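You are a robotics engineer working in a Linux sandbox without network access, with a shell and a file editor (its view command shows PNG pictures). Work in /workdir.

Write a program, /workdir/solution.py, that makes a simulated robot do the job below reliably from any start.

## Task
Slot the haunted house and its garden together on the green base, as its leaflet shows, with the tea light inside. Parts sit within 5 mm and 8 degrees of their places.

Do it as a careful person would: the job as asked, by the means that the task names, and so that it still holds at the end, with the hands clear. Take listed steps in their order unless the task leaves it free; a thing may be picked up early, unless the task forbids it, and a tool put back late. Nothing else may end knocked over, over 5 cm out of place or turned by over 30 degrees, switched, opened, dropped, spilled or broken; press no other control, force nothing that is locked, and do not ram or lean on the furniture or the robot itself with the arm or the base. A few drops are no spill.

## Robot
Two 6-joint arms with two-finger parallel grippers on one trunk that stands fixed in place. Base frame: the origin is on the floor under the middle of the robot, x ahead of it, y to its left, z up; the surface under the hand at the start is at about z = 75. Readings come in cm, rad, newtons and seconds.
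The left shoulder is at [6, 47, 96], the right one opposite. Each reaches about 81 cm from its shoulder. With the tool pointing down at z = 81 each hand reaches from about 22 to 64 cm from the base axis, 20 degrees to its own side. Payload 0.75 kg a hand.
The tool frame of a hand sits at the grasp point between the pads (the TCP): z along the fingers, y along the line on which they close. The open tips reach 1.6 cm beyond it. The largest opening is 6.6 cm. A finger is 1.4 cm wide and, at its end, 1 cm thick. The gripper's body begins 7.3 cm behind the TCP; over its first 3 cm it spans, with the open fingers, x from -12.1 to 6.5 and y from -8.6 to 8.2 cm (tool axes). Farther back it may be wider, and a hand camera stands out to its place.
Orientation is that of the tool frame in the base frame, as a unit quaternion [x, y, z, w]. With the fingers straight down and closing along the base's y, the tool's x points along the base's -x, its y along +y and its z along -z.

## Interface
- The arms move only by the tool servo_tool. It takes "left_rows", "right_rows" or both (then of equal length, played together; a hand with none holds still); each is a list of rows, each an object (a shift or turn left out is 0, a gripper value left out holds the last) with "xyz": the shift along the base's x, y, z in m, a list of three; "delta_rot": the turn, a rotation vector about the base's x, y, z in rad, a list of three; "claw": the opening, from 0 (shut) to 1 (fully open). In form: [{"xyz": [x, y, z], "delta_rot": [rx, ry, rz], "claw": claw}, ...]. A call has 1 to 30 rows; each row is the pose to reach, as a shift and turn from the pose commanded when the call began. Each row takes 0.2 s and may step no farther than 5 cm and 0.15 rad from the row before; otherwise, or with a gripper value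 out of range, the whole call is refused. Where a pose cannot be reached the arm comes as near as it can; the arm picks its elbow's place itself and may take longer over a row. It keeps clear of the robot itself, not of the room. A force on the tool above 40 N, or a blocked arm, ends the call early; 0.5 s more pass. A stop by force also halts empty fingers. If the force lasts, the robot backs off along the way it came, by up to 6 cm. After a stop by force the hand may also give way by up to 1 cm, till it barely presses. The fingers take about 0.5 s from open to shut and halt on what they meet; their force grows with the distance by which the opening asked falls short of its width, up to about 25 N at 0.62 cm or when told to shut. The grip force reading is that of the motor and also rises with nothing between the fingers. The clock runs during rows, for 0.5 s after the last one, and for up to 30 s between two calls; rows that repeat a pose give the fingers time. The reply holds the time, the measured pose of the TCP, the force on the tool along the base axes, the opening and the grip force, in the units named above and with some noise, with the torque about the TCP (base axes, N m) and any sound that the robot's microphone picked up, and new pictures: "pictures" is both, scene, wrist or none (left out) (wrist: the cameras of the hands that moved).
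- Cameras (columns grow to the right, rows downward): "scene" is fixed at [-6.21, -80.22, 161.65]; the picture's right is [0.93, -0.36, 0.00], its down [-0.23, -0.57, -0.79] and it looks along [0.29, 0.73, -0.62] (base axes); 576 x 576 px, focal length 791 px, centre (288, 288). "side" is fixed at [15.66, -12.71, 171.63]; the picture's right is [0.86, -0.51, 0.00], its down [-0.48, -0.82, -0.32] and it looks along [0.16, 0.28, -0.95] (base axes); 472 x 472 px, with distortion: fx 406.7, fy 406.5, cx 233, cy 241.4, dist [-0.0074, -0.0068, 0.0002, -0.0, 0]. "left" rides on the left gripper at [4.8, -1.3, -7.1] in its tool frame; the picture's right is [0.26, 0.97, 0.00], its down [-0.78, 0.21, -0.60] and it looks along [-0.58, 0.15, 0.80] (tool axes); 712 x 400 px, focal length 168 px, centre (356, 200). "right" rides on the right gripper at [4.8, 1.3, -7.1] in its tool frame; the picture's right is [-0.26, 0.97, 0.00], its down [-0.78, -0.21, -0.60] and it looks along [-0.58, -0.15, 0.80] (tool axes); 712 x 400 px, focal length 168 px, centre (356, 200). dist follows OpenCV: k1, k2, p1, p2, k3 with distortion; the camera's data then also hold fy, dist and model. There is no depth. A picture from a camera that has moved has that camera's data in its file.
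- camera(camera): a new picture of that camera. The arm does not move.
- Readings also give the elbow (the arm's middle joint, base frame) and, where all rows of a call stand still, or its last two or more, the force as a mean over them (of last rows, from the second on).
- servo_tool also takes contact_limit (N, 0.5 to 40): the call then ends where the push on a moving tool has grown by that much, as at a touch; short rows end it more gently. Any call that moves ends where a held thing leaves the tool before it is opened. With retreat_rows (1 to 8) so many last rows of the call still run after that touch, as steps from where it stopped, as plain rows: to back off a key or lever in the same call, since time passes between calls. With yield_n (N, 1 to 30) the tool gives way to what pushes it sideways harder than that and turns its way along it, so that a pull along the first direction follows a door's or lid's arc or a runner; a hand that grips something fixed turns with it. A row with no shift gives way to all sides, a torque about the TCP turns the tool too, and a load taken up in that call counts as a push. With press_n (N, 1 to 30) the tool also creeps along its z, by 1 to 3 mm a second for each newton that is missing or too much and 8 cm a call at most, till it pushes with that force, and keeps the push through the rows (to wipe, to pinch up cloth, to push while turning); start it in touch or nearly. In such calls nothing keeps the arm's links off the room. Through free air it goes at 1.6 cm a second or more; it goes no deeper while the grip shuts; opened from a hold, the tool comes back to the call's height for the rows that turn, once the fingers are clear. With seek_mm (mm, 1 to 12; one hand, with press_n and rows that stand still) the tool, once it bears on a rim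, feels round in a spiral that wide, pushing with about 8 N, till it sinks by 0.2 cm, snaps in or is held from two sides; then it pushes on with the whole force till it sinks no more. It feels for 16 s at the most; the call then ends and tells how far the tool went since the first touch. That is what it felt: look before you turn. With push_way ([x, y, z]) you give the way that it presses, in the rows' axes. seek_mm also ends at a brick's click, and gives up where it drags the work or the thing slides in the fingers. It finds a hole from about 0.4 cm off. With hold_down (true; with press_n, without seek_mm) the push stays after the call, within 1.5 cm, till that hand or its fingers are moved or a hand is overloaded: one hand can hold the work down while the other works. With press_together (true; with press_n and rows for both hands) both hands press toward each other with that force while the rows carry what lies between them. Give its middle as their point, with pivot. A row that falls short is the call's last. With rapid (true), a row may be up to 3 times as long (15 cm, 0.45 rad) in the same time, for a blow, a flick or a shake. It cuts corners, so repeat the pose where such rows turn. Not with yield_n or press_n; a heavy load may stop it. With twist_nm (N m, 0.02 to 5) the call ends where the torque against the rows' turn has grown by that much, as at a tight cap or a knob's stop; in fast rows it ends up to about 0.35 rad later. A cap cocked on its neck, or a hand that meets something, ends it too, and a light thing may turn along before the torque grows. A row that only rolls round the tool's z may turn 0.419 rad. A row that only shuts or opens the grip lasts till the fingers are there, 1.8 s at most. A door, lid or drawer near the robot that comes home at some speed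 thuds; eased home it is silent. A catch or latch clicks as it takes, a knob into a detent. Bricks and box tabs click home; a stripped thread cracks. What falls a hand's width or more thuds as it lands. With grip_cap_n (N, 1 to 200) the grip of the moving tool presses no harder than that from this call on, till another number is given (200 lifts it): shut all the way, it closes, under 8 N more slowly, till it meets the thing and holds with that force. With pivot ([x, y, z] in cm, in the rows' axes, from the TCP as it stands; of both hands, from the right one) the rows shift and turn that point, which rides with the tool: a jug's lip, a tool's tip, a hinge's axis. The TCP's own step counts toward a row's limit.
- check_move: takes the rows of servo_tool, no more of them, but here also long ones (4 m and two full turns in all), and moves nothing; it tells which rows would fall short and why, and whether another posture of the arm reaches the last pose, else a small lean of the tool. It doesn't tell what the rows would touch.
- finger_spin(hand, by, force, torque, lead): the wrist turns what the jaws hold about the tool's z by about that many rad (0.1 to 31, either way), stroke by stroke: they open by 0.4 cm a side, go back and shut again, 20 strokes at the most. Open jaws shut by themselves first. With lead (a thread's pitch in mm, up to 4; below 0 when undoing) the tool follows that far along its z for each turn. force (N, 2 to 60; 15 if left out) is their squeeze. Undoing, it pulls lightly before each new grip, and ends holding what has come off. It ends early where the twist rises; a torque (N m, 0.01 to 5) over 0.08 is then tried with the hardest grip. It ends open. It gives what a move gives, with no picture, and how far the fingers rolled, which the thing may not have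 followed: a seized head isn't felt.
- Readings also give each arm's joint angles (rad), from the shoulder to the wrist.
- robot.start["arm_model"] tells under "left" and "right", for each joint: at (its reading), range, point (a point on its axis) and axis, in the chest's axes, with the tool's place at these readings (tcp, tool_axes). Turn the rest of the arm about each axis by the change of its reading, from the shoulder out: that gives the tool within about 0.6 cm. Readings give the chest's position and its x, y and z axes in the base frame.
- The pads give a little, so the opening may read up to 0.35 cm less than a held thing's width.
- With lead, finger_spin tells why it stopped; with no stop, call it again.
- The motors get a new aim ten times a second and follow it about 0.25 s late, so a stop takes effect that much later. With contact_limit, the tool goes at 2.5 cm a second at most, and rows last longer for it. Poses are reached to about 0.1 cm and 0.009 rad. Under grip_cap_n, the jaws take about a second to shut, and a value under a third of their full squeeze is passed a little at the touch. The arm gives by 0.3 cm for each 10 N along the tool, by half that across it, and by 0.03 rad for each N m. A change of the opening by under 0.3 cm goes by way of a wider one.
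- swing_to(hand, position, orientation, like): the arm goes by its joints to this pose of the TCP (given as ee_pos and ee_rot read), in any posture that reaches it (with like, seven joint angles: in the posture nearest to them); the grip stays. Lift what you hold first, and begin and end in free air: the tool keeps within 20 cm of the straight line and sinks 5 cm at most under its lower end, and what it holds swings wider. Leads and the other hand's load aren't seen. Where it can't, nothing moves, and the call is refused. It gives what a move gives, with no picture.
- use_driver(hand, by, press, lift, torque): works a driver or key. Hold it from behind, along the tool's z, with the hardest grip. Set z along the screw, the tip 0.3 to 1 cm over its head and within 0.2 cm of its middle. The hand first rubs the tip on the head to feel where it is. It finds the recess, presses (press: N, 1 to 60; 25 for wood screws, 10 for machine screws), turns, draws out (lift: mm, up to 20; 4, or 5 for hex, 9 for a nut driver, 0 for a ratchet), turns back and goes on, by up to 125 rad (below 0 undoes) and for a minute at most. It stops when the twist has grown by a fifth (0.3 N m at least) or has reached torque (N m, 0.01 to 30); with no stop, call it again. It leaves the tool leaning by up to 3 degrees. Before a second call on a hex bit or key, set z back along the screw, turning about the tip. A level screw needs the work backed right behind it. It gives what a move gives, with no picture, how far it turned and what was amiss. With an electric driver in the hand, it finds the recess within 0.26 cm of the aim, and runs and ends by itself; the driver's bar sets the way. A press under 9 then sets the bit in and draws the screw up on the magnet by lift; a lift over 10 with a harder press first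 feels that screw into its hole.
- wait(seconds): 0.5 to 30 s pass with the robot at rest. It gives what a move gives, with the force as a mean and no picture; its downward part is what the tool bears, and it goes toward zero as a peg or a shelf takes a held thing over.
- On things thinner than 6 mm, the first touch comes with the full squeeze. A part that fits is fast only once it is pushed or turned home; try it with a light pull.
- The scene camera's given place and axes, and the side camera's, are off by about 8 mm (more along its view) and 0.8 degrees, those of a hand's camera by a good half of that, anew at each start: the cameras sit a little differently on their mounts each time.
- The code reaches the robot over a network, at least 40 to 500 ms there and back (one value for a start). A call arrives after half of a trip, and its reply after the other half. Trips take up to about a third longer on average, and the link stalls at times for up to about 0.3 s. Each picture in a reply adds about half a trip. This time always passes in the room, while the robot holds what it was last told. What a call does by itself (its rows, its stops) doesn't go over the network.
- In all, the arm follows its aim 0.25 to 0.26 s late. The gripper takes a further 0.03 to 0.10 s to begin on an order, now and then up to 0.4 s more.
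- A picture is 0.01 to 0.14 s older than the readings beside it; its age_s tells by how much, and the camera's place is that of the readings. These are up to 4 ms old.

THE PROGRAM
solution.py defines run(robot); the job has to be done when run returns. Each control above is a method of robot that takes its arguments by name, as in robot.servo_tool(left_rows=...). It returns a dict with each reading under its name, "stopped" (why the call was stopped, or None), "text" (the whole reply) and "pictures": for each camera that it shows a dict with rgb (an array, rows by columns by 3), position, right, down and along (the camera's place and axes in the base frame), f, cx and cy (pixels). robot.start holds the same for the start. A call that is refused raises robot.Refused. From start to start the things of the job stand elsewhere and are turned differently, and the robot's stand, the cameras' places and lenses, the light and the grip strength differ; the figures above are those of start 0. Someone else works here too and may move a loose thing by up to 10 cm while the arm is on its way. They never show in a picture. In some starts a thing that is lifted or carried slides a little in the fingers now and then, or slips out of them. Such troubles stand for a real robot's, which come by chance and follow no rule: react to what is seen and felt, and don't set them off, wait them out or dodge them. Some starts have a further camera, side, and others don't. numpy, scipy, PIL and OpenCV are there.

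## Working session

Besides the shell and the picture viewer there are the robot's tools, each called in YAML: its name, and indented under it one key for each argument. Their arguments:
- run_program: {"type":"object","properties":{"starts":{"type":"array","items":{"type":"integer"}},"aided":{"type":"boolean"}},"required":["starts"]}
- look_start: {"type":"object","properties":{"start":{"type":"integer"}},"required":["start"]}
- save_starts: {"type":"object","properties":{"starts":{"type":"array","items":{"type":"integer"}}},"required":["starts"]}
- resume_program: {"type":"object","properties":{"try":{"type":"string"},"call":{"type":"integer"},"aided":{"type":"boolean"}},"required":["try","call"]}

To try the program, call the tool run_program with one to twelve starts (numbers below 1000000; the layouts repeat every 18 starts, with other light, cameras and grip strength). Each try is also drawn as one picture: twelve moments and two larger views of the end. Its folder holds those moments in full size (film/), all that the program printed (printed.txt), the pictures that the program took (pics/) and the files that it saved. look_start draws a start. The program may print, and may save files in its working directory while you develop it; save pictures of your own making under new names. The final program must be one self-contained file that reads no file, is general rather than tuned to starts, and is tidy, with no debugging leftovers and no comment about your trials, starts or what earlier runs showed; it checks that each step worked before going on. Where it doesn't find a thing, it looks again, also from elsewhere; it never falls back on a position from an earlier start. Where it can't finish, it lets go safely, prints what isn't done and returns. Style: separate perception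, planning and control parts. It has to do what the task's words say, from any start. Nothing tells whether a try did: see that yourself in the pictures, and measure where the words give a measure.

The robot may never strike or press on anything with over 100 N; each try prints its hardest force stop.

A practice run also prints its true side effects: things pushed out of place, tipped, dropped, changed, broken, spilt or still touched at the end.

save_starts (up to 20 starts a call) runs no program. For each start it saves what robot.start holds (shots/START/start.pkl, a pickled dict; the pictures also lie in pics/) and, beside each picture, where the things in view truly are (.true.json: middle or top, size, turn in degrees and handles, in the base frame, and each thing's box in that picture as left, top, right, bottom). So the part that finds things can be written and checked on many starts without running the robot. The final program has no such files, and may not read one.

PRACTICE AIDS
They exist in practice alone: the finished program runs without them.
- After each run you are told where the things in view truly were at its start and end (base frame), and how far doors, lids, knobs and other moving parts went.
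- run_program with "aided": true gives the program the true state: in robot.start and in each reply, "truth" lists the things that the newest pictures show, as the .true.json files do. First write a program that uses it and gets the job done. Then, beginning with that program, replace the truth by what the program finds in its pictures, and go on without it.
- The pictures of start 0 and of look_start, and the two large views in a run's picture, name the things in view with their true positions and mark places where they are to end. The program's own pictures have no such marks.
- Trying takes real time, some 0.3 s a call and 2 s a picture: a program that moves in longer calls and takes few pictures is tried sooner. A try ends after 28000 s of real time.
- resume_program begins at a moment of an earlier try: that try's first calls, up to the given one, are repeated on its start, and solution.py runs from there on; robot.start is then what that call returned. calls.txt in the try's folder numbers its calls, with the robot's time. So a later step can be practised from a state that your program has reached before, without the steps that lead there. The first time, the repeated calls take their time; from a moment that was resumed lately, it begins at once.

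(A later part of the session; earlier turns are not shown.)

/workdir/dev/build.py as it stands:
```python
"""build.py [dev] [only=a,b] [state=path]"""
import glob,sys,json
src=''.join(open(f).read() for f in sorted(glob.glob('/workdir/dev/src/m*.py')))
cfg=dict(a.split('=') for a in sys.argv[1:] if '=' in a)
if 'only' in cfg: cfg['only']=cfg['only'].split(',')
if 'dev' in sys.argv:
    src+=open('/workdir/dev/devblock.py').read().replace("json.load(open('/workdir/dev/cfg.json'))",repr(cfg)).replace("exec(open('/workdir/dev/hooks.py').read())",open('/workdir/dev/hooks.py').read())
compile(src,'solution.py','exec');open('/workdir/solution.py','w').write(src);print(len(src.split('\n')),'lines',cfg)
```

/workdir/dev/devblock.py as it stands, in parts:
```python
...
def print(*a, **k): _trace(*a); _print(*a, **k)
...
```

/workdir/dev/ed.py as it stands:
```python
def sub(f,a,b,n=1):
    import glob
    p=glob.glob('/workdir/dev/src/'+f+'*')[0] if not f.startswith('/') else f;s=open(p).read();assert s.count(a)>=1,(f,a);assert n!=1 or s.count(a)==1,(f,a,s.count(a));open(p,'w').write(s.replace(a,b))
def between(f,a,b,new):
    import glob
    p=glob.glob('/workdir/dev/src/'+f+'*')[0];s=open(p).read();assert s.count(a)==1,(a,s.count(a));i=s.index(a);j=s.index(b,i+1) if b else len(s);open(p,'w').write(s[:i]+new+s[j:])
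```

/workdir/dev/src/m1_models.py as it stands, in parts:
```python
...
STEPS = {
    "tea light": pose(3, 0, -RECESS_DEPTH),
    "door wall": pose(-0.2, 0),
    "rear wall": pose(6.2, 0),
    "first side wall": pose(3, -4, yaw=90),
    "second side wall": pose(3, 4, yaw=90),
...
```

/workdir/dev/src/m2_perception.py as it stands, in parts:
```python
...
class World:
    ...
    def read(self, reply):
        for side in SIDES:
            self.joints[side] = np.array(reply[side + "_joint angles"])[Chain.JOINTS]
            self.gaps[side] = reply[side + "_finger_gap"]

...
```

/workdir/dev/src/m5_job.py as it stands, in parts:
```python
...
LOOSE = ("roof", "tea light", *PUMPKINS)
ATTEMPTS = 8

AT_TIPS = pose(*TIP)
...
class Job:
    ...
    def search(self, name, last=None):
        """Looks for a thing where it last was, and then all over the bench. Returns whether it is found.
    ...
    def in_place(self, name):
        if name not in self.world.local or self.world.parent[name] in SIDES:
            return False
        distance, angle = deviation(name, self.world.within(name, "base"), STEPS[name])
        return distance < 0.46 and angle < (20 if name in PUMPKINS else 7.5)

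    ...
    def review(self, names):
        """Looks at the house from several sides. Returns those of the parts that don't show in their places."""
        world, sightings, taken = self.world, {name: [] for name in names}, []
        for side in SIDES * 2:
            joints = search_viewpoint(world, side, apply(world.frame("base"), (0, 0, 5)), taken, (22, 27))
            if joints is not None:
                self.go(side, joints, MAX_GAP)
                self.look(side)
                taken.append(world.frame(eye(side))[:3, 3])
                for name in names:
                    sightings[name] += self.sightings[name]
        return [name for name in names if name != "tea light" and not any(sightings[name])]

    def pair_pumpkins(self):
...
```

```bash
cd /workdir; cat > dev/i4.py <<'E'
import glob,re,sys,collections
C=collections.defaultdict(lambda:[0,0]);bad=[]
for f in sorted(glob.glob(f'runs/{sys.argv[1]}/trace.txt')):
    L=open(f).read().split('\n')
    for i,l in enumerate(L):
        m=re.search(r'enter -> (.*) e (\S+) aside (\S+) h (\S+) off \[(.*)\] F (\S+)',l)
        if not m: continue
        lo=next((x for x in L[i+1:i+6] if ' lower ' in x),'')
        fl=re.search(r'floor (\S+) force (\S+): (.*)',lo)
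        if not fl: continue
        st=re.findall(r'(-?[\d.]+)\((-?\d+)\)',fl[3])
        if fl[1]=='None': s=next((x for x in L[i+1:i+14] if 'sits ->' in x),'');ok='sits -> True' in s
        else: ok=not st or float(st[-1][0])<float(fl[1])+.4
        k=m[1].replace('first ','').replace('second ','')+' '+m[2];C[k][ok]+=1
        if not ok: bad.append(f"{f[5:16]} {l.split(']')[0]}] {m[1]} e {m[2]} aside {m[3]} h {m[4]} off [{m[5]}] F {m[6]} | {fl[3]} | {s.split('->')[-1] if fl[1]=='None' else ''}")
print({k:f'{v[1]}/{sum(v)}' for k,v in C.items()},sum(v[1] for v in C.values()),sum(sum(v) for v in C.values()))
if len(sys.argv)>2: print('\n'.join(bad))
E
python3 dev/i4.py '015*' bad | cut -c1-230
```

```text
{'tea light 0.4': '12/12', 'door wall 1.0': '12/13', 'rear wall 1.0': '12/14', 'side wall 6.85': '24/24', 'side wall 3.75': '24/24', 'roof 1.8': '12/12', 'bat 1.78': '12/12', 'forked tree 1.0': '17/20', 'tall tree 1.0': '11/12', '
015_start40 [372 897s] tall tree e 2.95 aside 0 h 3.01 off [-0.04 -0.21] F -2.0 | 2.89(4) 2.81(8) |  False h 2.91 [2.92 2.75] [-0.28  0.1   2.92]
015_start40 [616 1448s] second pumpkin e 0.8 aside 0 h 0.88 off [-0.01 -0.  ] F 0.2 | 0.94(2) 0.77(3) 0.71(5) 0.73(9) |  False h 0.87 [1.11 1.44] [0.1  0.69 0.87]
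015_start40 [699 1623s] first fence e 1.0 aside 0 h 0.96 off [ 0.15 -0.05] F 4.6 | 0.96(8) |  False h 0.97 [1.   0.76] [-0.2   0.08  0.98]
015_start41 [331 685s] forked tree e 1.0 aside 0 h 1.41 off [-0.11 -0.02] F -1.5 | 1.03(1) 1.00(3) 0.95(6) 0.89(8) |  False h 1.03 [1.13 1.73] [0.41 0.36 1.03]
015_start41 [557 1076s] ghost e 1.0 aside 0 h 1.25 off [0.07 0.02] F 0.3 | 0.85(2) 0.85(6) 0.86(7) |  False h 1.10 [1.11 1.43] [0.18 0.08 1.1 ]
015_start41 [569 1091s] ghost e 1.0 aside 0 h 0.82 off [-0.09  0.02] F 3.3 | 0.77(6) 0.67(8) 0.68(9) |  False h 0.77 [0.77 1.77] [0.03 0.09 0.77]
015_start41 [582 1106s] ghost e 1.0 aside 0.17 h 1.21 off [-0.01 -0.11] F 5.6 | 1.15(8) |  False h 1.07 [1.11 2.07] [0.22 0.06 1.07]
015_start41 [591 1119s] ghost e 1.0 aside -0.17 h 1.00 off [ 0.13 -0.02] F 3.4 | 1.00(5) 1.00(10) |  False h 1.08 [1.09 2.24] [-0.22  0.1   1.08]
015_start41 [610 1146s] ghost e 1.0 aside 0 h 0.88 off [0.03 0.05] F 1.4 | 0.59(3) 0.55(9) |  False h 0.71 [0.71 1.59] [-0.    0.06  0.71]
015_start41 [814 1598s] second pumpkin e 0.8 aside 0 h 0.64 off [0.13 0.01] F 2.4 | 0.70(6) 0.73(6) 0.71(8) |  False h 0.60 [0.6  2.33] [-0.04  0.05  0.6 ]
015_start41 [890 1750s] first fence e 1.0 aside 0 h 0.88 off [-0.01  0.12] F 0.8 | 0.73(5) 0.67(8) |  False h 0.36 [0.36 0.32] [-0.02 -0.03  0.36]
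015_start44 [445 902s] ghost e 1.0 aside 0 h 0.95 off [-0.09  0.14] F 0.6 | 0.98(6) 0.94(8) |  False h 1.09 [1.12 0.87] [ 0.23 -0.09  1.09]
015_start45 [116 302s] rear wall e 1.0 aside 0 h 1.04 off [ 0.09 -0.06] F 3.1 | 0.99(8) |  False h 1.02 [1.03 0.32] [-0.12  0.15  1.02]
015_start45 [522 1093s] moon e 1.0 aside 0 h 1.04 off [-0.09 -0.03] F 0.2 | 1.06(9) |  False h 1.07 [1.13 0.84] [0.32 0.1  1.07]
015_start45 [682 1456s] first fence e 1.0 aside 0 h 0.96 off [-0.01 -0.11] F 2.7 | 0.96(8) |  False h 0.60 [0.6  0.59] [-0.02  0.07  0.6 ]
015_start46 [160 480s] door wall e 1.0 aside 0 h 1.10 off [ 0.14 -0.06] F 0.2 | 1.06(8) |  False h 0.75 [0.75 0.69] [-0.01  0.08  0.75]
015_start46 [384 889s] forked tree e 1.0 aside 0 h 1.02 off [-0.05  0.11] F 2.1 | 0.72(5) 0.72(8) |  False h 0.68 [0.69 0.73] [ 0.04 -0.12  0.68]
015_start47 [423 953s] gravestone e 1.0 aside 0 h 0.83 off [0.07 0.07] F 4.9 | 0.63(6) 0.65(8) |  False h 0.47 [0.47 0.87] [-0.01 -0.05  0.47]
015_start47 [497 1081s] moon e 1.0 aside 0 h 1.28 off [-0.06  0.22] F 0.0 | 0.94(2) 0.85(10) |  False h 1.00 [1.02 0.81] [ 0.19 -0.12  1.  ]
015_start47 [511 1101s] moon e 1.0 aside 0 h 1.07 off [-0.25  0.13] F 0.1 | 1.03(9) |  False h 1.00 [1.04 0.14] [ 0.3  -0.03  1.  ]
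015_start47 [668 1481s] gate e 1.0 aside 0 h 0.81 off [0.07 0.18] F 1.4 | 0.62(4) 0.54(8) |  False h 0.87 [0.92 1.72] [-0.05 -0.24  0.87]
015_start47 [677 1496s] gate e 1.0 aside 0 h 1.13 off [-0.01 -0.13] F 1.9 | 0.88(5) 0.87(8) |  False h 0.77 [0.84 1.43] [0.04 0.37 0.77]
015_start47 [689 1514s] gate e 1.0 aside 0.17 h 1.04 off [-0.1  -0.12] F 3.7 | 1.01(7) 1.02(8) 1.05(11) |  False h 1.02 [1.09 0.2 ] [0.28 0.25 1.02]
015_start47 [731 1602s] first fence e 1.0 aside 0 h 1.07 off [-0.09 -0.21] F 4.2 | 0.97(11) 1.07(9) |  False h 1.01 [1.04 0.46] [0.11 0.2  1.02]
015_start49 [379 834s] tall tree e 2.95 aside 0 h 2.63 off [0.07 0.09] F -0.5 | 2.49(2) 2.21(4) 2.05(8) 1.98(9) |  False h 2.09 [2.25 7.29] [-0.04 -0.27  2.08]
015_start49 [451 973s] ghost e 1.0 aside 0 h 1.13 off [-0.03  0.  ] F 0.6 | 0.85(5) 0.85(5) 0.88(7) |  False h 1.07 [1.1  2.02] [0.21 0.01 1.07]
015_start50 [388 964s] tall tree e 1.0 aside 0 h 1.09 off [-0.1   0.01] F 2.2 | 1.04(8) |  False h 0.99 [1.01 0.71] [0.13 0.02 0.99]
015_start50 [605 1417s] moon e 1.0 aside 0 h 1.83 off [-0.11  0.06] F -2.1 | 1.41(1) 1.10(1) 0.92(2) 0.82(8) |  False h 0.71 [0.71 2.16] [0.07 0.07 0.71]
015_start50 [738 1744s] gate e 1.0 aside 0 h 0.92 off [-0.01 -0.13] F 1.6 | 0.79(6) 0.72(7) |  False h 0.68 [0.69 0.94] [0.03 0.15 0.68]
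015_start50 [777 1844s] first fence e 1.0 aside 0 h 1.07 off [-0.1  0. ] F 1.9 | 0.92(8) 0.92(9) |  False h 1.01 [1.02 0.42] [ 0.1  -0.05  1.01]
015_start53 [323 642s] forked tree e 1.0 aside 0 h 0.97 off [ 0.07 -0.09] F 2.6 | 0.75(4) 0.66(10) |  False h 0.68 [0.68 0.5 ] [-0.04  0.09  0.68]
015_start55 [145 346s] rear wall e 1.0 aside 0 h 0.95 off [0.04 0.14] F -0.6 | 0.82(7) 0.85(8) |  False h 0.98 [1.   1.29] [ 0.1  -0.28  0.98]
015_start55 [479 925s] tall tree e 2.95 aside 0 h 3.05 off [-0.03 -0.23] F 2.5 | 3.01(6) 2.93(8) |  False h 2.98 [2.99 3.36] [-0.25  0.09  2.98]
015_start55 [733 1458s] second pumpkin e 0.8 aside 0 h 0.72 off [-0.05 -0.06] F 1.9 | 0.57(2) 0.54(7) |  False h 0.60 [0.67 0.46] [ 0.3  -0.08  0.6 ]
015_start55 [817 1627s] first fence e 1.0 aside 0 h 0.94 off [0.02 0.01] F -3.4 | 0.81(1) 0.76(6) 0.76(9) |  False h 0.78 [0.78 1.59] [-0.   -0.1   0.78]
015_start60 [332 667s] tall tree e 2.95 aside 0 h 2.84 off [-0.09  0.1 ] F 2.6 | 2.37(2) 1.90(1) 1.85(7) |  False h 1.89 [1.9  1.54] [-0.05 -0.12  1.89]
015_start60 [595 1354s] gate e 1.0 aside 0 h 0.95 off [-0.06 -0.09] F 1.1 | 0.95(5) 0.97(8) |  False h 1.07 [1.11 0.29] [0.16 0.21 1.07]
015_start60 [610 1372s] gate e 1.0 aside 0 h 1.04 off [-0.03 -0.07] F 1.1 | 0.89(2) 0.80(6) 0.73(7) 0.73(9) |  False h 0.75 [0.75 0.58] [ 0.04 -0.06  0.75]
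015_start60 [620 1385s] gate e 1.0 aside 0.17 h 1.12 off [-0.06  0.12] F 3.1 | 1.12(4) 1.02(8) 1.03(10) |  False h 1.04 [1.07 0.79] [0.19 0.18 1.04]
```

```bash
cd /workdir; awk '/===== tea light/{p=1} p{print; n++} n>26{exit}' runs/015_start46/trace.txt | cut -c1-220; grep -h "true_up ->" runs/015*/trace.txt | cut -c1-100 | awk '{printf "%s %s %s; ", $5,$6,$7}'; grep -h "STOP\|TEXT" runs/015*/trace.txt | sed 's/^\[[^]]*\] *//' | cut -c1-150 | sed 's/[0-9.]\+/N/g' | sort | uniq -c | sort -rn
```

```text
[52 207s] ===== tea light 
[52 207s] take tea light right lean 36 pinch [ 0.   -0.29  1.2 ] at [ 52.38 -15.45  75.08] tilt 0 -> base True
[55 247s]    look r: base (134, 0.84) F (63, 0.83)  in base [ 22.97 -25.18  -1.42] [ 0.03 -0.02  7.02] 
[58 254s]     settle 3 calls -> 1.0 [0.14 0.11 0.29] [-1.54 -0.51  0.36]
[59 256s]     line True asked [-0.07  0.01 -3.53] got [-0.08  0.15 -3.09] force [-10.1, -5.1, 5.7] gap 5.65
[60 257s]    look r: base (113, 0.78) F (73, 0.77)  in base [ 22.94 -25.1   -1.39] [ 0.06 -0.02  6.65] 
[63 261s]     settle 3 calls -> inf [0.22 0.16 0.27] [-0.19  0.91 -0.24]
tea light: the fingers did not get round it
[64 264s] search ('tea light', array([ 52.28, -15.4 ,  76.97]))
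[67 272s]    look r: base (0, 0.0) 
[69 277s]    look r: base (0, 0.0) 
[69 277s]    find tea light 2 True None [ 52.3  -15.44  75.11] [ 0.12 -0.07  2.37] tilt 0 1.3s
[69 277s] take tea light right lean 27 pinch [0.   0.23 1.15] at [ 52.3  -15.44  75.11] tilt 0 -> base True
[71 286s]    look r: base (85, 0.86) F (38, 0.91)  in base [ 22.98 -25.19  -1.37] [ 0.1  -0.05  7.6 ] 
[73 291s]     settle 2 calls -> 0.4 [-0.04  0.1  -0.01] [ 0.7   0.06 -0.12]
[74 293s]     line True asked [ 0.13  0.03 -3.26] got [ 0.1  -0.02 -2.67] force [-7.2, -4.0, 5.7] gap 5.67
[75 294s]    look r: base (0, 0.0) F (79, 0.9)  in base [ 23.01 -25.21  -1.43] [ 0.1  -0.04  7.48] [('r', 'leaflet', (44, 0.04))]
[77 297s]     settle 2 calls -> inf [-0.26 -0.07  0.58] [ 0.16 -0.76 -0.25]
tea light: the fingers did not get round it
[78 301s] search ('tea light', array([ 52.32, -15.51,  76.95]))
[80 304s]    look r: base (0, 0.0) 
[82 310s]    look r: base (175, 0.76) 
[82 310s]    find tea light 2 True None [ 52.24 -15.46  75.  ] [0.02 0.02 2.34] tilt 0 1.3s
[82 310s] take tea light right lean 9 pinch [ 0.   -0.08  1.11] at [ 52.24 -15.46  75.  ] tilt 0 -> base False
[86 331s]    look r: base (58, 0.76) F (52, 0.86)  in base [ 22.95 -25.18  -1.49] [0.01 0.07 7.91] 
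[87 334s]     settle 1 calls -> 0.6 [ 0.02 -0.15 -0.19] [ 0.21  0.3  -0.49]
[88 336s]     line True asked [ 0.07  0.13 -3.11] got [-0.12  0.33 -2.8 ] force [1.3, 0.5, 2.6] gap 5.59
[ 2.93 0.05; [ 2.98 0.14; [ 3.11 -0.04; [ 3.08 -0.08; [ 2.95 -0.02; [ 3.12 0.04; [ 3.08 0.; [ 2.87 0.11; [ 3.02 0.07; [ 2.92 0.01; [ 3.11 0.11; [ 3.07 0.1; [ 3.17 0.05; [ 2.85 0.1; [ 2.98 -0.04; [ 3. 0.12; [ 2.95 -0.; [ 2.98 -0.06; [ 2.85 0.03; [ 3. -0.03; [ 3.15 -0.05; [ 3.02 0.06; [ 3.15 0.02; [ 3.03 0.11;       9 STOP stopped in row N (right hand): the force on the tool changed by as much as was asked; the commanded pose now l
      9 STOP stopped in row N (left hand): the force on the tool changed by as much as was asked; the commanded pose now li
      2 TEXT right hand out of reach, approached as far as the arm can: row N (row N: the arm would meet the robot's body; short by N cm and N rad)
      1 TEXT left hand out of reach, approached as far as the arm can: row N (row N: joint N at its end (N is at the shoulder); short by N cm and N ra
      1 TEXT heard: thud
```

```bash
cd /workdir; cat > /tmp/e5.py <<'E'
import sys;sys.path.insert(0,'dev')
from ed import *
sub('m5','''        return [name for name in names if name != "tea light" and not any(sightings[name])]
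''','''        shown = [name for name in names if any(sightings[name]) and self.in_place(name)]
        hidden = UNDER_ROOF if "roof" in shown else ("tea light",)
        return [name for name in names if name not in (*shown, *hidden)]
''')
sub('m5','''        """Looks at the house from several sides. Returns those of the parts that don't show in their places."""
''','''        """Looks at the house from several sides. Returns those of the parts that don't show in their places.

        The roof hides much of the walls, and bears witness for them by sitting right.
        """
''')
sub('m5','''ATTEMPTS = 8
''','''UNDER_ROOF = tuple(STEPS)[:5]
ATTEMPTS = 8
''')
E
python3 /tmp/e5.py; python3 dev/build.py dev; awk 'length>120{print FILENAME": "FNR": "length}' dev/src/*.py; python3 -m pyflakes --version; cp -r dev/src dev/bak/src7
```

```text
2594 lines {}
dev/src/m5_job.py: 103: 123
python3.13: No module named pyflakes
```

run_program:
  starts: [36,38,43,48,51,52,54,56,62,63,68,78]

```text
start 36: the program ran to its end; ended at 1358 s after 678 calls; force stops 0; side effects: none; picture: runs/016_start36/film.png
truly, at the start (base frame, cm): slotted lawn base middle [32.9, 8.3, 75.7], turned -92.0 degrees; rear house wall middle [47.5, 34.5, 81.2], turned -90.0 degrees; door house wall middle [43.3, 34.5, 81.2], turned -90.0 degrees; short house wall middle [39.1, 34.5, 78.8], turned -90.0 degrees; short house wall middle [34.9, 34.5, 78.8], turned -90.0 degrees; plywood bat middle [35.8, -17.8, 77.2], turned -90.0 degrees; forked tree middle [44.2, -9.8, 80.9], turned -90.0 degrees; tall tree middle [44.2, -18.4, 80.9], turned -90.0 degrees; plywood moon middle [48.4, -14.0, 81.5], turned -90.0 degrees; plywood ghost middle [40.0, -18.0, 78.8], turned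 -90.0 degrees; plywood gravestone middle [35.8, -9.8, 77.9], turned -90.0 degrees; picket fence middle [30.7, 34.5, 77.4], turned -90.0 degrees; picket fence middle [26.5, 34.5, 77.4], turned -90.0 degrees; garden gate middle [40.0, -9.8, 78.3], turned -90.0 degrees; wooden pumpkin middle [51.8, 4.3, 76.8], turned -88.0 degrees; wooden pumpkin middle [26.4, -21.0, 76.8], turned 132.0 degrees
truly, at the end (base frame, cm): slotted lawn base middle [33.0, 8.5, 75.7], turned -91.0 degrees; rear house wall middle [39.1, 8.4, 81.2], turned -92.0 degrees; door house wall middle [32.8, 8.5, 81.2], turned -92.0 degrees; short house wall middle [35.8, 4.4, 79.8], turned -2.0 degrees; short house wall middle [36.1, 12.4, 79.8], turned 178.0 degrees; plywood bat middle [36.0, 8.4, 89.0], turned -91.0 degrees; forked tree middle [37.5, 18.4, 80.9], turned -91.0 degrees; tall tree middle [37.5, 18.4, 81.9], turned -1.0 degrees; plywood moon middle [38.8, -2.0, 81.5], turned -91.0 degrees; plywood ghost middle [33.7, -1.8, 78.8], turned -92.0 degrees; plywood gravestone middle [30.4, 18.6, 77.9], turned -92.0 degrees; picket fence middle [25.4, 0.9, 77.4], turned -92.0 degrees; picket fence middle [25.7, 16.5, 77.4], turned -91.0 degrees; garden gate middle [25.6, 8.7, 78.3], turned -91.0 degrees; wooden pumpkin middle [29.2, 12.7, 77.5], turned -103.0 degrees; wooden pumpkin middle [29.0, 3.4, 77.5], turned -45.0 degrees
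tea light: the fingers did not get round it
first side wall: the other arm could not make way
forked tree: the fingers met something
All parts are in their places.

start 38: the program ran to its end; ended at 1566 s after 709 calls; force stops 0; side effects: none; picture: runs/016_start38/film.png
truly, at the start (base frame, cm): slotted lawn base middle [37.9, 10.9, 75.7], turned -84.0 degrees; rear house wall middle [52.5, 34.5, 81.2], turned -90.0 degrees; door house wall middle [48.3, 34.5, 81.2], turned -90.0 degrees; short house wall middle [44.1, 34.5, 78.8], turned -90.0 degrees; short house wall middle [39.9, 34.5, 78.8], turned -90.0 degrees; plywood bat middle [40.8, -17.8, 77.2], turned -90.0 degrees; forked tree middle [49.2, -9.8, 80.9], turned -90.0 degrees; tall tree middle [49.2, -18.4, 80.9], turned -90.0 degrees; plywood moon middle [53.4, -14.0, 81.5], turned -90.0 degrees; plywood ghost middle [45.0, -18.0, 78.8], turned -90.0 degrees; plywood gravestone middle [40.8, -9.8, 77.9], turned -90.0 degrees; picket fence middle [35.7, 34.5, 77.4], turned -90.0 degrees; picket fence middle [31.5, 34.5, 77.4], turned -90.0 degrees; garden gate middle [45.0, -9.8, 78.3], turned -90.0 degrees; wooden pumpkin middle [56.2, -25.8, 76.8], turned -94.0 degrees; wooden pumpkin middle [29.0, -15.8, 76.8], turned 98.0 degrees
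truly, at the end (base frame, cm): slotted lawn base middle [38.1, 11.1, 75.7], turned -84.0 degrees; rear house wall middle [44.3, 11.6, 81.2], turned -84.0 degrees; door house wall middle [38.0, 11.0, 81.2], turned -84.0 degrees; short house wall middle [41.5, 7.4, 79.8], turned -174.0 degrees; short house wall middle [40.7, 15.3, 79.8], turned -174.0 degrees; plywood bat middle [41.2, 11.3, 89.0], turned -85.0 degrees; forked tree middle [41.2, 21.5, 80.9], turned 96.0 degrees; tall tree middle [41.4, 21.5, 81.9], turned 6.0 degrees; plywood moon middle [45.5, 1.4, 81.5], turned -84.0 degrees; plywood ghost middle [40.1, 0.9, 78.8], turned -84.0 degrees; plywood gravestone middle [34.4, 20.7, 77.9], turned -84.0 degrees; picket fence middle [31.5, 2.6, 77.4], turned -84.0 degrees; picket fence middle [30.0, 18.1, 77.4], turned -84.0 degrees; garden gate middle [30.8, 10.4, 78.3], turned -85.0 degrees; wooden pumpkin middle [34.8, 5.5, 77.5], turned -76.0 degrees; wooden pumpkin middle [33.9, 14.9, 77.5], turned -178.0 degrees
All parts are in their places.

start 43: the program ran to its end; ended at 1741 s after 726 calls; force stops 0; side effects: none; picture: runs/016_start43/film.png
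truly, at the start (base frame, cm): slotted lawn base middle [37.3, 11.3, 75.7], turned -84.0 degrees; rear house wall middle [52.5, 34.5, 81.2], turned -90.0 degrees; door house wall middle [48.3, 34.5, 81.2], turned -90.0 degrees; short house wall middle [44.1, 34.5, 78.8], turned -90.0 degrees; short house wall middle [39.9, 34.5, 78.8], turned -90.0 degrees; plywood bat middle [40.8, -17.8, 77.2], turned -90.0 degrees; forked tree middle [49.2, -9.8, 80.9], turned -90.0 degrees; tall tree middle [49.2, -18.4, 80.9], turned -90.0 degrees; plywood moon middle [53.4, -14.0, 81.5], turned -90.0 degrees; plywood ghost middle [45.0, -18.0, 78.8], turned -90.0 degrees; plywood gravestone middle [40.8, -9.8, 77.9], turned -90.0 degrees; picket fence middle [35.7, 34.5, 77.4], turned -90.0 degrees; picket fence middle [31.5, 34.5, 77.4], turned -90.0 degrees; garden gate middle [45.0, -9.8, 78.3], turned -90.0 degrees; wooden pumpkin middle [56.9, -24.1, 76.8], turned 4.0 degrees; wooden pumpkin middle [29.4, -14.9, 76.4], turned -94.0 degrees
truly, at the end (base frame, cm): slotted lawn base middle [37.6, 11.6, 75.7], turned -84.0 degrees; rear house wall middle [43.8, 12.3, 81.2], turned -84.0 degrees; door house wall middle [37.4, 11.6, 81.2], turned -84.0 degrees; short house wall middle [41.1, 7.9, 79.8], turned 6.0 degrees; short house wall middle [40.2, 15.9, 79.8], turned 6.0 degrees; plywood bat middle [40.5, 12.0, 89.0], turned -85.0 degrees; forked tree middle [40.6, 21.9, 80.9], turned 96.0 degrees; tall tree middle [40.8, 21.9, 81.9], turned 6.0 degrees; plywood moon middle [45.1, 2.0, 81.5], turned -83.0 degrees; plywood ghost middle [39.7, 1.4, 78.8], turned -84.0 degrees; plywood gravestone middle [33.8, 21.2, 77.9], turned -84.0 degrees; picket fence middle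 [31.1, 3.1, 77.4], turned -83.0 degrees; picket fence middle [29.4, 18.5, 77.4], turned -84.0 degrees; garden gate middle [30.3, 10.8, 78.3], turned -83.0 degrees; wooden pumpkin middle [34.3, 6.0, 77.5], turned 31.0 degrees; wooden pumpkin middle [33.3, 15.3, 77.5], turned 76.0 degrees
All parts are in their places.

start 48: the program ran to its end; ended at 1317 s after 693 calls; force stops 0; side effects: none; picture: runs/016_start48/film.png
truly, at the start (base frame, cm): slotted lawn base middle [37.1, 15.4, 75.7], turned -89.0 degrees; rear house wall middle [52.5, 39.5, 81.2], turned -90.0 degrees; door house wall middle [48.3, 39.5, 81.2], turned -90.0 degrees; short house wall middle [44.1, 39.5, 78.8], turned -90.0 degrees; short house wall middle [39.9, 39.5, 78.8], turned -90.0 degrees; plywood bat middle [40.8, -12.8, 77.2], turned -90.0 degrees; forked tree middle [49.2, -4.8, 80.9], turned -90.0 degrees; tall tree middle [49.2, -13.4, 80.9], turned -90.0 degrees; plywood moon middle [53.4, -9.0, 81.5], turned -90.0 degrees; plywood ghost middle [45.0, -13.0, 78.8], turned -90.0 degrees; plywood gravestone middle [40.8, -4.8, 77.9], turned -90.0 degrees; picket fence middle [35.7, 39.5, 77.4], turned -90.0 degrees; picket fence middle [31.5, 39.5, 77.4], turned -90.0 degrees; garden gate middle [45.0, -4.8, 78.3], turned -90.0 degrees; wooden pumpkin middle [29.0, -3.6, 76.8], turned 111.0 degrees; wooden pumpkin middle [29.1, -13.7, 76.8], turned 129.0 degrees
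truly, at the end (base frame, cm): slotted lawn base middle [37.2, 15.4, 75.7], turned -89.0 degrees; rear house wall middle [43.4, 15.6, 81.2], turned -89.0 degrees; door house wall middle [37.0, 15.4, 81.2], turned -89.0 degrees; short house wall middle [40.3, 11.5, 79.8], turned 1.0 degrees; short house wall middle [40.2, 19.4, 79.8], turned -179.0 degrees; plywood bat middle [40.3, 15.5, 89.0], turned -87.0 degrees; forked tree middle [41.4, 25.5, 80.9], turned -89.0 degrees; tall tree middle [41.4, 25.4, 81.9], turned 1.0 degrees; plywood moon middle [43.8, 5.2, 81.5], turned -89.0 degrees; plywood ghost middle [38.4, 5.2, 78.8], turned -89.0 degrees; plywood gravestone middle [34.2, 25.3, 77.9], turned -89.0 degrees; picket fence middle [30.0, 7.5, 77.4], turned -89.0 degrees; picket fence middle [29.7, 23.1, 77.4], turned -89.0 degrees; garden gate middle [29.8, 15.3, 78.3], turned -89.0 degrees; wooden pumpkin middle [33.2, 19.5, 77.5], turned -136.0 degrees; wooden pumpkin middle [33.5, 10.1, 77.5], turned -155.0 degrees
All parts are in their places.

start 51: the program ran to its end; ended at 1564 s after 773 calls; force stops 0; side effects: none; picture: runs/016_start51/film.png
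truly, at the start (base frame, cm): slotted lawn base middle [31.5, 13.3, 75.7], turned -90.0 degrees; rear house wall middle [47.5, 34.5, 81.2], turned -90.0 degrees; door house wall middle [43.3, 34.5, 81.2], turned -90.0 degrees; short house wall middle [39.1, 34.5, 78.8], turned -90.0 degrees; short house wall middle [34.9, 34.5, 78.8], turned -90.0 degrees; plywood bat middle [35.8, -17.8, 77.2], turned -90.0 degrees; forked tree middle [44.2, -9.8, 80.9], turned -90.0 degrees; tall tree middle [44.2, -18.4, 80.9], turned -90.0 degrees; plywood moon middle [48.4, -14.0, 81.5], turned -90.0 degrees; plywood ghost middle [40.0, -18.0, 78.8], turned -90.0 degrees; plywood gravestone middle [35.8, -9.8, 77.9], turned -90.0 degrees; picket fence middle [30.7, 34.5, 77.4], turned -90.0 degrees; picket fence middle [26.5, 34.5, 77.4], turned -90.0 degrees; garden gate middle [40.0, -9.8, 78.3], turned -90.0 degrees; wooden pumpkin middle [48.2, -26.0, 76.8], turned 152.0 degrees; wooden pumpkin middle [39.8, -25.9, 76.8], turned 125.0 degrees
truly, at the end (base frame, cm): slotted lawn base middle [31.4, 13.5, 75.7], turned -90.0 degrees; rear house wall middle [37.7, 13.5, 81.2], turned -90.0 degrees; door house wall middle [31.2, 13.5, 81.2], turned -90.0 degrees; short house wall middle [34.4, 9.5, 79.8], turned 0.0 degrees; short house wall middle [34.5, 17.5, 79.8], turned 180.0 degrees; plywood bat middle [34.3, 13.5, 89.0], turned -91.0 degrees; forked tree middle [35.8, 23.4, 80.9], turned -90.0 degrees; tall tree middle [35.8, 23.4, 81.9], turned 0.0 degrees; plywood moon middle [37.8, 3.1, 81.5], turned -90.0 degrees; plywood ghost middle [32.4, 3.1, 78.8], turned -91.0 degrees; plywood gravestone middle [28.7, 23.5, 77.9], turned -90.0 degrees; picket fence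 middle [24.0, 5.7, 77.4], turned -90.0 degrees; picket fence middle [24.1, 21.3, 77.4], turned -90.0 degrees; garden gate middle [24.1, 13.5, 78.3], turned -90.0 degrees; wooden pumpkin middle [27.5, 8.3, 77.5], turned -64.0 degrees; wooden pumpkin middle [27.6, 17.7, 77.5], turned -109.0 degrees
All parts are in their places.

start 52: the program ran to its end; ended at 1787 s after 910 calls; force stops 0; side effects: none; picture: runs/016_start52/film.png
truly, at the start (base frame, cm): slotted lawn base middle [43.7, 9.0, 75.7], turned -89.0 degrees; rear house wall middle [57.5, 34.5, 81.2], turned -90.0 degrees; door house wall middle [53.3, 34.5, 81.2], turned -90.0 degrees; short house wall middle [49.1, 34.5, 78.8], turned -90.0 degrees; short house wall middle [44.9, 34.5, 78.8], turned -90.0 degrees; plywood bat middle [45.8, -17.8, 77.2], turned -90.0 degrees; forked tree middle [54.2, -9.8, 80.9], turned -90.0 degrees; tall tree middle [54.2, -18.4, 80.9], turned -90.0 degrees; plywood moon middle [58.4, -14.0, 81.5], turned -90.0 degrees; plywood ghost middle [50.0, -18.0, 78.8], turned -90.0 degrees; plywood gravestone middle [45.8, -9.8, 77.9], turned -90.0 degrees; picket fence middle [40.7, 34.5, 77.4], turned -90.0 degrees; picket fence middle [36.5, 34.5, 77.4], turned -90.0 degrees; garden gate middle [50.0, -9.8, 78.3], turned -90.0 degrees; wooden pumpkin middle [34.3, -9.9, 76.8], turned -151.0 degrees; wooden pumpkin middle [32.4, -17.7, 76.8], turned -64.0 degrees
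truly, at the end (base frame, cm): slotted lawn base middle [44.1, 9.4, 75.7], turned -89.0 degrees; rear house wall middle [50.3, 9.5, 81.2], turned -89.0 degrees; door house wall middle [43.9, 9.4, 81.2], turned -89.0 degrees; short house wall middle [47.2, 5.5, 79.8], turned 1.0 degrees; short house wall middle [47.0, 13.5, 79.8], turned 1.0 degrees; plywood bat middle [47.0, 9.5, 89.0], turned 90.0 degrees; forked tree middle [48.2, 19.5, 80.9], turned -89.0 degrees; tall tree middle [48.2, 19.5, 81.9], turned 1.0 degrees; plywood moon middle [58.3, -14.2, 81.5], turned -93.0 degrees; plywood ghost middle [45.3, -0.9, 78.8], turned -89.0 degrees; plywood gravestone middle [41.1, 19.4, 77.9], turned 92.0 degrees; picket fence middle [36.9, 1.4, 77.4], turned -89.0 degrees; picket fence middle [36.6, 17.0, 77.4], turned -89.0 degrees; garden gate middle [36.7, 9.3, 78.3], turned -89.0 degrees; wooden pumpkin middle [40.2, 13.5, 77.5], turned -102.0 degrees; wooden pumpkin middle [40.4, 4.2, 77.5], turned -42.0 degrees
tea light: no grip was found for it
tea light: no grip was found for it
bat: it is not where it was
moon: it is not in the fingers
moon: it is not in the fingers
moon: it is not in the fingers
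moon: it is not in the fingers
moon: the arm did not get through
moon: it is not in the fingers
moon: the arm did not get through
moon: no way was found to put it down
Not done: moon

start 54: the program ran to its end; ended at 1340 s after 665 calls; force stops 0; side effects: none; picture: runs/016_start54/film.png
truly, at the start (base frame, cm): slotted lawn base middle [32.9, 8.3, 75.7], turned -92.0 degrees; rear house wall middle [47.5, 34.5, 81.2], turned -90.0 degrees; door house wall middle [43.3, 34.5, 81.2], turned -90.0 degrees; short house wall middle [39.1, 34.5, 78.8], turned -90.0 degrees; short house wall middle [34.9, 34.5, 78.8], turned -90.0 degrees; plywood bat middle [35.8, -17.8, 77.2], turned -90.0 degrees; forked tree middle [44.2, -9.8, 80.9], turned -90.0 degrees; tall tree middle [44.2, -18.4, 80.9], turned -90.0 degrees; plywood moon middle [48.4, -14.0, 81.5], turned -90.0 degrees; plywood ghost middle [40.0, -18.0, 78.8], turned -90.0 degrees; plywood gravestone middle [35.8, -9.8, 77.9], turned -90.0 degrees; picket fence middle [30.7, 34.5, 77.4], turned -90.0 degrees; picket fence middle [26.5, 34.5, 77.4], turned -90.0 degrees; garden gate middle [40.0, -9.8, 78.3], turned -90.0 degrees; wooden pumpkin middle [51.8, 4.3, 76.8], turned -88.0 degrees; wooden pumpkin middle [26.4, -21.0, 76.8], turned 132.0 degrees
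truly, at the end (base frame, cm): slotted lawn base middle [33.0, 8.4, 75.7], turned -92.0 degrees; rear house wall middle [39.2, 8.2, 81.2], turned -92.0 degrees; door house wall middle [32.8, 8.4, 81.2], turned -92.0 degrees; short house wall middle [35.9, 4.3, 79.8], turned -2.0 degrees; short house wall middle [36.1, 12.3, 79.8], turned 178.0 degrees; plywood bat middle [36.0, 8.3, 89.0], turned -90.0 degrees; forked tree middle [37.6, 18.3, 80.9], turned -91.0 degrees; tall tree middle [37.6, 18.3, 81.9], turned -1.0 degrees; plywood moon middle [39.2, -2.1, 81.5], turned -91.0 degrees; plywood ghost middle [33.8, -1.9, 78.8], turned -92.0 degrees; plywood gravestone middle [30.5, 18.4, 77.9], turned -92.0 degrees; picket fence middle [25.4, 0.8, 77.4], turned -91.0 degrees; picket fence middle [25.9, 16.4, 77.4], turned -91.0 degrees; garden gate middle [25.7, 8.7, 78.3], turned -91.0 degrees; wooden pumpkin middle [29.3, 12.7, 77.5], turned -112.0 degrees; wooden pumpkin middle [29.0, 3.3, 77.5], turned -50.0 degrees
All parts are in their places.

start 56: the program ran to its end; ended at 1852 s after 756 calls; force stops 0; side effects: none; picture: runs/016_start56/film.png
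truly, at the start (base frame, cm): slotted lawn base middle [37.9, 10.9, 75.7], turned -84.0 degrees; rear house wall middle [52.5, 34.5, 81.2], turned -90.0 degrees; door house wall middle [48.3, 34.5, 81.2], turned -90.0 degrees; short house wall middle [44.1, 34.5, 78.8], turned -90.0 degrees; short house wall middle [39.9, 34.5, 78.8], turned -90.0 degrees; plywood bat middle [40.8, -17.8, 77.2], turned -90.0 degrees; forked tree middle [49.2, -9.8, 80.9], turned -90.0 degrees; tall tree middle [49.2, -18.4, 80.9], turned -90.0 degrees; plywood moon middle [53.4, -14.0, 81.5], turned -90.0 degrees; plywood ghost middle [45.0, -18.0, 78.8], turned -90.0 degrees; plywood gravestone middle [40.8, -9.8, 77.9], turned -90.0 degrees; picket fence middle [35.7, 34.5, 77.4], turned -90.0 degrees; picket fence middle [31.5, 34.5, 77.4], turned -90.0 degrees; garden gate middle [45.0, -9.8, 78.3], turned -90.0 degrees; wooden pumpkin middle [56.2, -25.8, 76.8], turned -94.0 degrees; wooden pumpkin middle [29.0, -15.8, 76.8], turned 98.0 degrees
truly, at the end (base frame, cm): slotted lawn base middle [38.0, 11.0, 75.7], turned -84.0 degrees; rear house wall middle [44.2, 11.6, 81.2], turned -84.0 degrees; door house wall middle [37.8, 10.9, 81.2], turned -84.0 degrees; short house wall middle [41.4, 7.3, 79.8], turned 6.0 degrees; short house wall middle [40.6, 15.2, 79.8], turned 6.0 degrees; plywood bat middle [40.8, -17.8, 77.2], turned -90.0 degrees; forked tree middle [41.2, 21.4, 80.9], turned -84.0 degrees; tall tree middle [41.2, 21.4, 81.9], turned 5.0 degrees; plywood moon middle [45.4, 1.4, 81.5], turned -85.0 degrees; plywood ghost middle [40.1, 0.9, 78.8], turned -84.0 degrees; plywood gravestone middle [34.2, 20.7, 77.9], turned -84.0 degrees; picket fence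 middle [31.5, 2.5, 77.4], turned -84.0 degrees; picket fence middle [29.8, 18.0, 77.4], turned -84.0 degrees; garden gate middle [30.7, 10.3, 78.3], turned -84.0 degrees; wooden pumpkin middle [34.7, 5.4, 77.5], turned -106.0 degrees; wooden pumpkin middle [33.7, 14.8, 77.5], turned -178.0 degrees
tea light: it lies otherwise than it did
tea light: the fingers did not get round it
roof: the arm did not get through
roof: it is not where it was
roof: it was not found
Not done: roof, bat

start 62: the program ran to its end; ended at 1429 s after 707 calls; force stops 0; side effects: none; picture: runs/016_start62/film.png
truly, at the start (base frame, cm): slotted lawn base middle [31.6, 10.4, 75.7], turned -93.0 degrees; rear house wall middle [47.5, 34.5, 81.2], turned -90.0 degrees; door house wall middle [43.3, 34.5, 81.2], turned -90.0 degrees; short house wall middle [39.1, 34.5, 78.8], turned -90.0 degrees; short house wall middle [34.9, 34.5, 78.8], turned -90.0 degrees; plywood bat middle [35.8, -17.8, 77.2], turned -90.0 degrees; forked tree middle [44.2, -9.8, 80.9], turned -90.0 degrees; tall tree middle [44.2, -18.4, 80.9], turned -90.0 degrees; plywood moon middle [48.4, -14.0, 81.5], turned -90.0 degrees; plywood ghost middle [40.0, -18.0, 78.8], turned -90.0 degrees; plywood gravestone middle [35.8, -9.8, 77.9], turned -90.0 degrees; picket fence middle [30.7, 34.5, 77.4], turned -90.0 degrees; picket fence middle [26.5, 34.5, 77.4], turned -90.0 degrees; garden gate middle [40.0, -9.8, 78.3], turned -90.0 degrees; wooden pumpkin middle [24.5, -12.8, 76.8], turned 52.0 degrees; wooden pumpkin middle [56.2, -15.9, 76.3], turned -75.0 degrees
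truly, at the end (base frame, cm): slotted lawn base middle [31.8, 10.6, 75.7], turned -93.0 degrees; rear house wall middle [38.0, 10.3, 81.2], turned -93.0 degrees; door house wall middle [31.6, 10.7, 81.2], turned -93.0 degrees; short house wall middle [34.5, 6.5, 79.8], turned -3.0 degrees; short house wall middle [35.0, 14.5, 79.8], turned 176.0 degrees; plywood bat middle [34.8, 10.4, 89.0], turned -93.0 degrees; forked tree middle [36.7, 20.4, 80.9], turned -94.0 degrees; tall tree middle [36.6, 20.3, 81.9], turned -4.0 degrees; plywood moon middle [37.6, -0.1, 81.5], turned -93.0 degrees; plywood ghost middle [32.2, 0.3, 78.8], turned -94.0 degrees; plywood gravestone middle [29.6, 20.8, 77.9], turned -93.0 degrees; picket fence middle [23.9, 3.2, 77.4], turned -93.0 degrees; picket fence middle [24.9, 18.9, 77.4], turned -93.0 degrees; garden gate middle [24.4, 11.1, 78.3], turned -93.0 degrees; wooden pumpkin middle [28.2, 15.1, 77.5], turned 172.0 degrees; wooden pumpkin middle [27.5, 5.6, 77.5], turned -32.0 degrees
All parts are in their places.

start 63: the program ran to its end; ended at 1376 s after 747 calls; force stops 0; side effects: none; picture: runs/016_start63/film.png
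truly, at the start (base frame, cm): slotted lawn base middle [37.6, 12.9, 75.7], turned -95.0 degrees; rear house wall middle [52.5, 34.5, 81.2], turned -90.0 degrees; door house wall middle [48.3, 34.5, 81.2], turned -90.0 degrees; short house wall middle [44.1, 34.5, 78.8], turned -90.0 degrees; short house wall middle [39.9, 34.5, 78.8], turned -90.0 degrees; plywood bat middle [40.8, -17.8, 77.2], turned -90.0 degrees; forked tree middle [49.2, -9.8, 80.9], turned -90.0 degrees; tall tree middle [49.2, -18.4, 80.9], turned -90.0 degrees; plywood moon middle [53.4, -14.0, 81.5], turned -90.0 degrees; plywood ghost middle [45.0, -18.0, 78.8], turned -90.0 degrees; plywood gravestone middle [40.8, -9.8, 77.9], turned -90.0 degrees; picket fence middle [35.7, 34.5, 77.4], turned -90.0 degrees; picket fence middle [31.5, 34.5, 77.4], turned -90.0 degrees; garden gate middle [45.0, -9.8, 78.3], turned -90.0 degrees; wooden pumpkin middle [36.5, -23.7, 76.8], turned -168.0 degrees; wooden pumpkin middle [30.9, -10.6, 76.8], turned -56.0 degrees
truly, at the end (base frame, cm): slotted lawn base middle [37.5, 13.0, 75.7], turned -95.0 degrees; rear house wall middle [43.7, 12.5, 81.2], turned -95.0 degrees; door house wall middle [37.4, 13.1, 81.2], turned -95.0 degrees; short house wall middle [40.2, 8.8, 79.8], turned -5.0 degrees; short house wall middle [40.9, 16.8, 79.8], turned 175.0 degrees; plywood bat middle [40.5, 12.8, 89.0], turned -95.0 degrees; forked tree middle [42.5, 22.6, 80.9], turned 85.0 degrees; tall tree middle [42.7, 22.6, 81.9], turned -5.0 degrees; plywood moon middle [43.0, 2.1, 81.5], turned -95.0 degrees; plywood ghost middle [37.6, 2.7, 78.8], turned -95.0 degrees; plywood gravestone middle [35.7, 23.2, 77.9], turned -95.0 degrees; picket fence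 middle [29.5, 5.9, 77.4], turned -95.0 degrees; picket fence middle [30.9, 21.4, 77.4], turned -95.0 degrees; garden gate middle [30.2, 13.7, 78.3], turned -95.0 degrees; wooden pumpkin middle [33.2, 8.1, 77.5], turned 113.0 degrees; wooden pumpkin middle [34.1, 17.5, 77.5], turned -30.0 degrees
All parts are in their places.

start 68: the program ran to its end; ended at 1325 s after 575 calls; force stops 0; side effects: none; picture: runs/016_start68/film.png
truly, at the start (base frame, cm): slotted lawn base middle [41.3, 11.5, 75.7], turned -91.0 degrees; rear house wall middle [57.5, 34.5, 81.2], turned -90.0 degrees; door house wall middle [53.3, 34.5, 81.2], turned -90.0 degrees; short house wall middle [49.1, 34.5, 78.8], turned -90.0 degrees; short house wall middle [44.9, 34.5, 78.8], turned -90.0 degrees; plywood bat middle [45.8, -17.8, 77.2], turned -90.0 degrees; forked tree middle [54.2, -9.8, 80.9], turned -90.0 degrees; tall tree middle [54.2, -18.4, 80.9], turned -90.0 degrees; plywood moon middle [58.4, -14.0, 81.5], turned -90.0 degrees; plywood ghost middle [50.0, -18.0, 78.8], turned -90.0 degrees; plywood gravestone middle [45.8, -9.8, 77.9], turned -90.0 degrees; picket fence middle [40.7, 34.5, 77.4], turned -90.0 degrees; picket fence middle [36.5, 34.5, 77.4], turned -90.0 degrees; garden gate middle [50.0, -9.8, 78.3], turned -90.0 degrees; wooden pumpkin middle [53.4, -24.8, 76.8], turned -154.0 degrees; wooden pumpkin middle [33.6, -14.9, 76.8], turned 108.0 degrees
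truly, at the end (base frame, cm): slotted lawn base middle [41.6, 11.4, 75.7], turned -91.0 degrees; rear house wall middle [57.5, 34.5, 81.2], turned -90.0 degrees; door house wall middle [53.3, 34.5, 81.2], turned -90.0 degrees; short house wall middle [49.1, 34.5, 78.8], turned -90.0 degrees; short house wall middle [44.9, 34.5, 78.8], turned -90.0 degrees; plywood bat middle [45.8, -17.8, 77.2], turned -90.0 degrees; forked tree middle [46.1, 21.4, 80.9], turned -91.0 degrees; tall tree middle [46.1, 21.4, 81.9], turned -1.0 degrees; plywood moon middle [48.2, 1.1, 81.5], turned -91.0 degrees; plywood ghost middle [42.4, 1.1, 78.8], turned -91.0 degrees; plywood gravestone middle [39.0, 21.5, 77.9], turned 89.0 degrees; picket fence middle [34.1, 3.8, 77.4], turned -91.0 degrees; picket fence middle [34.3, 19.3, 77.4], turned -91.0 degrees; garden gate middle [34.2, 11.6, 78.3], turned -91.0 degrees; wooden pumpkin middle [37.6, 6.3, 77.5], turned -179.0 degrees; wooden pumpkin middle [37.8, 15.7, 77.5], turned -158.0 degrees
tea light: no grip was found for it
tea light: no grip was found for it
tea light: the fingers did not get round it
tea light: the fingers did not get round it
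tea light: the fingers did not get round it
tea light: no grip was found for it
tea light: no grip was found for it
tea light: the fingers did not get round it
forked tree: it is not where it was
Not done: tea light, door wall, rear wall, first side wall, second side wall, roof, bat

start 78: the program ran to its end; ended at 1522 s after 619 calls; force stops 0; side effects: none; picture: runs/016_start78/film.png
truly, at the start (base frame, cm): slotted lawn base middle [28.4, 16.5, 75.7], turned -90.0 degrees; rear house wall middle [42.5, 39.5, 81.2], turned -90.0 degrees; door house wall middle [38.3, 39.5, 81.2], turned -90.0 degrees; short house wall middle [34.1, 39.5, 78.8], turned -90.0 degrees; short house wall middle [29.9, 39.5, 78.8], turned -90.0 degrees; plywood bat middle [30.8, -12.8, 77.2], turned -90.0 degrees; forked tree middle [39.2, -4.8, 80.9], turned -90.0 degrees; tall tree middle [39.2, -13.4, 80.9], turned -90.0 degrees; plywood moon middle [43.4, -9.0, 81.5], turned -90.0 degrees; plywood ghost middle [35.0, -13.0, 78.8], turned -90.0 degrees; plywood gravestone middle [30.8, -4.8, 77.9], turned -90.0 degrees; picket fence middle [25.7, 39.5, 77.4], turned -90.0 degrees; picket fence middle [21.5, 39.5, 77.4], turned -90.0 degrees; garden gate middle [35.0, -4.8, 78.3], turned -90.0 degrees; wooden pumpkin middle [19.9, -4.2, 76.3], turned 129.0 degrees; wooden pumpkin middle [34.2, -20.6, 76.8], turned 35.0 degrees
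truly, at the end (base frame, cm): slotted lawn base middle [28.4, 16.7, 75.7], turned -90.0 degrees; rear house wall middle [34.6, 16.8, 81.2], turned -90.0 degrees; door house wall middle [28.2, 16.8, 81.2], turned -90.0 degrees; short house wall middle [31.4, 12.7, 79.8], turned 0.0 degrees; short house wall middle [31.4, 20.7, 79.8], turned -180.0 degrees; plywood bat middle [31.5, 16.7, 89.0], turned -91.0 degrees; forked tree middle [32.7, 26.7, 80.9], turned -90.0 degrees; tall tree middle [32.8, 26.8, 81.9], turned 1.0 degrees; plywood moon middle [34.8, 6.5, 81.5], turned -90.0 degrees; plywood ghost middle [29.4, 6.4, 78.8], turned -90.0 degrees; plywood gravestone middle [25.6, 26.7, 77.9], turned -90.0 degrees; picket fence middle [21.0, 8.9, 77.4], turned 90.0 degrees; picket fence middle [21.0, 24.5, 77.4], turned 90.0 degrees; garden gate middle [21.0, 16.8, 78.3], turned -90.0 degrees; wooden pumpkin middle [24.6, 20.9, 77.5], turned 123.0 degrees; wooden pumpkin middle [24.6, 11.6, 77.5], turned 171.0 degrees
All parts are in their places.
```

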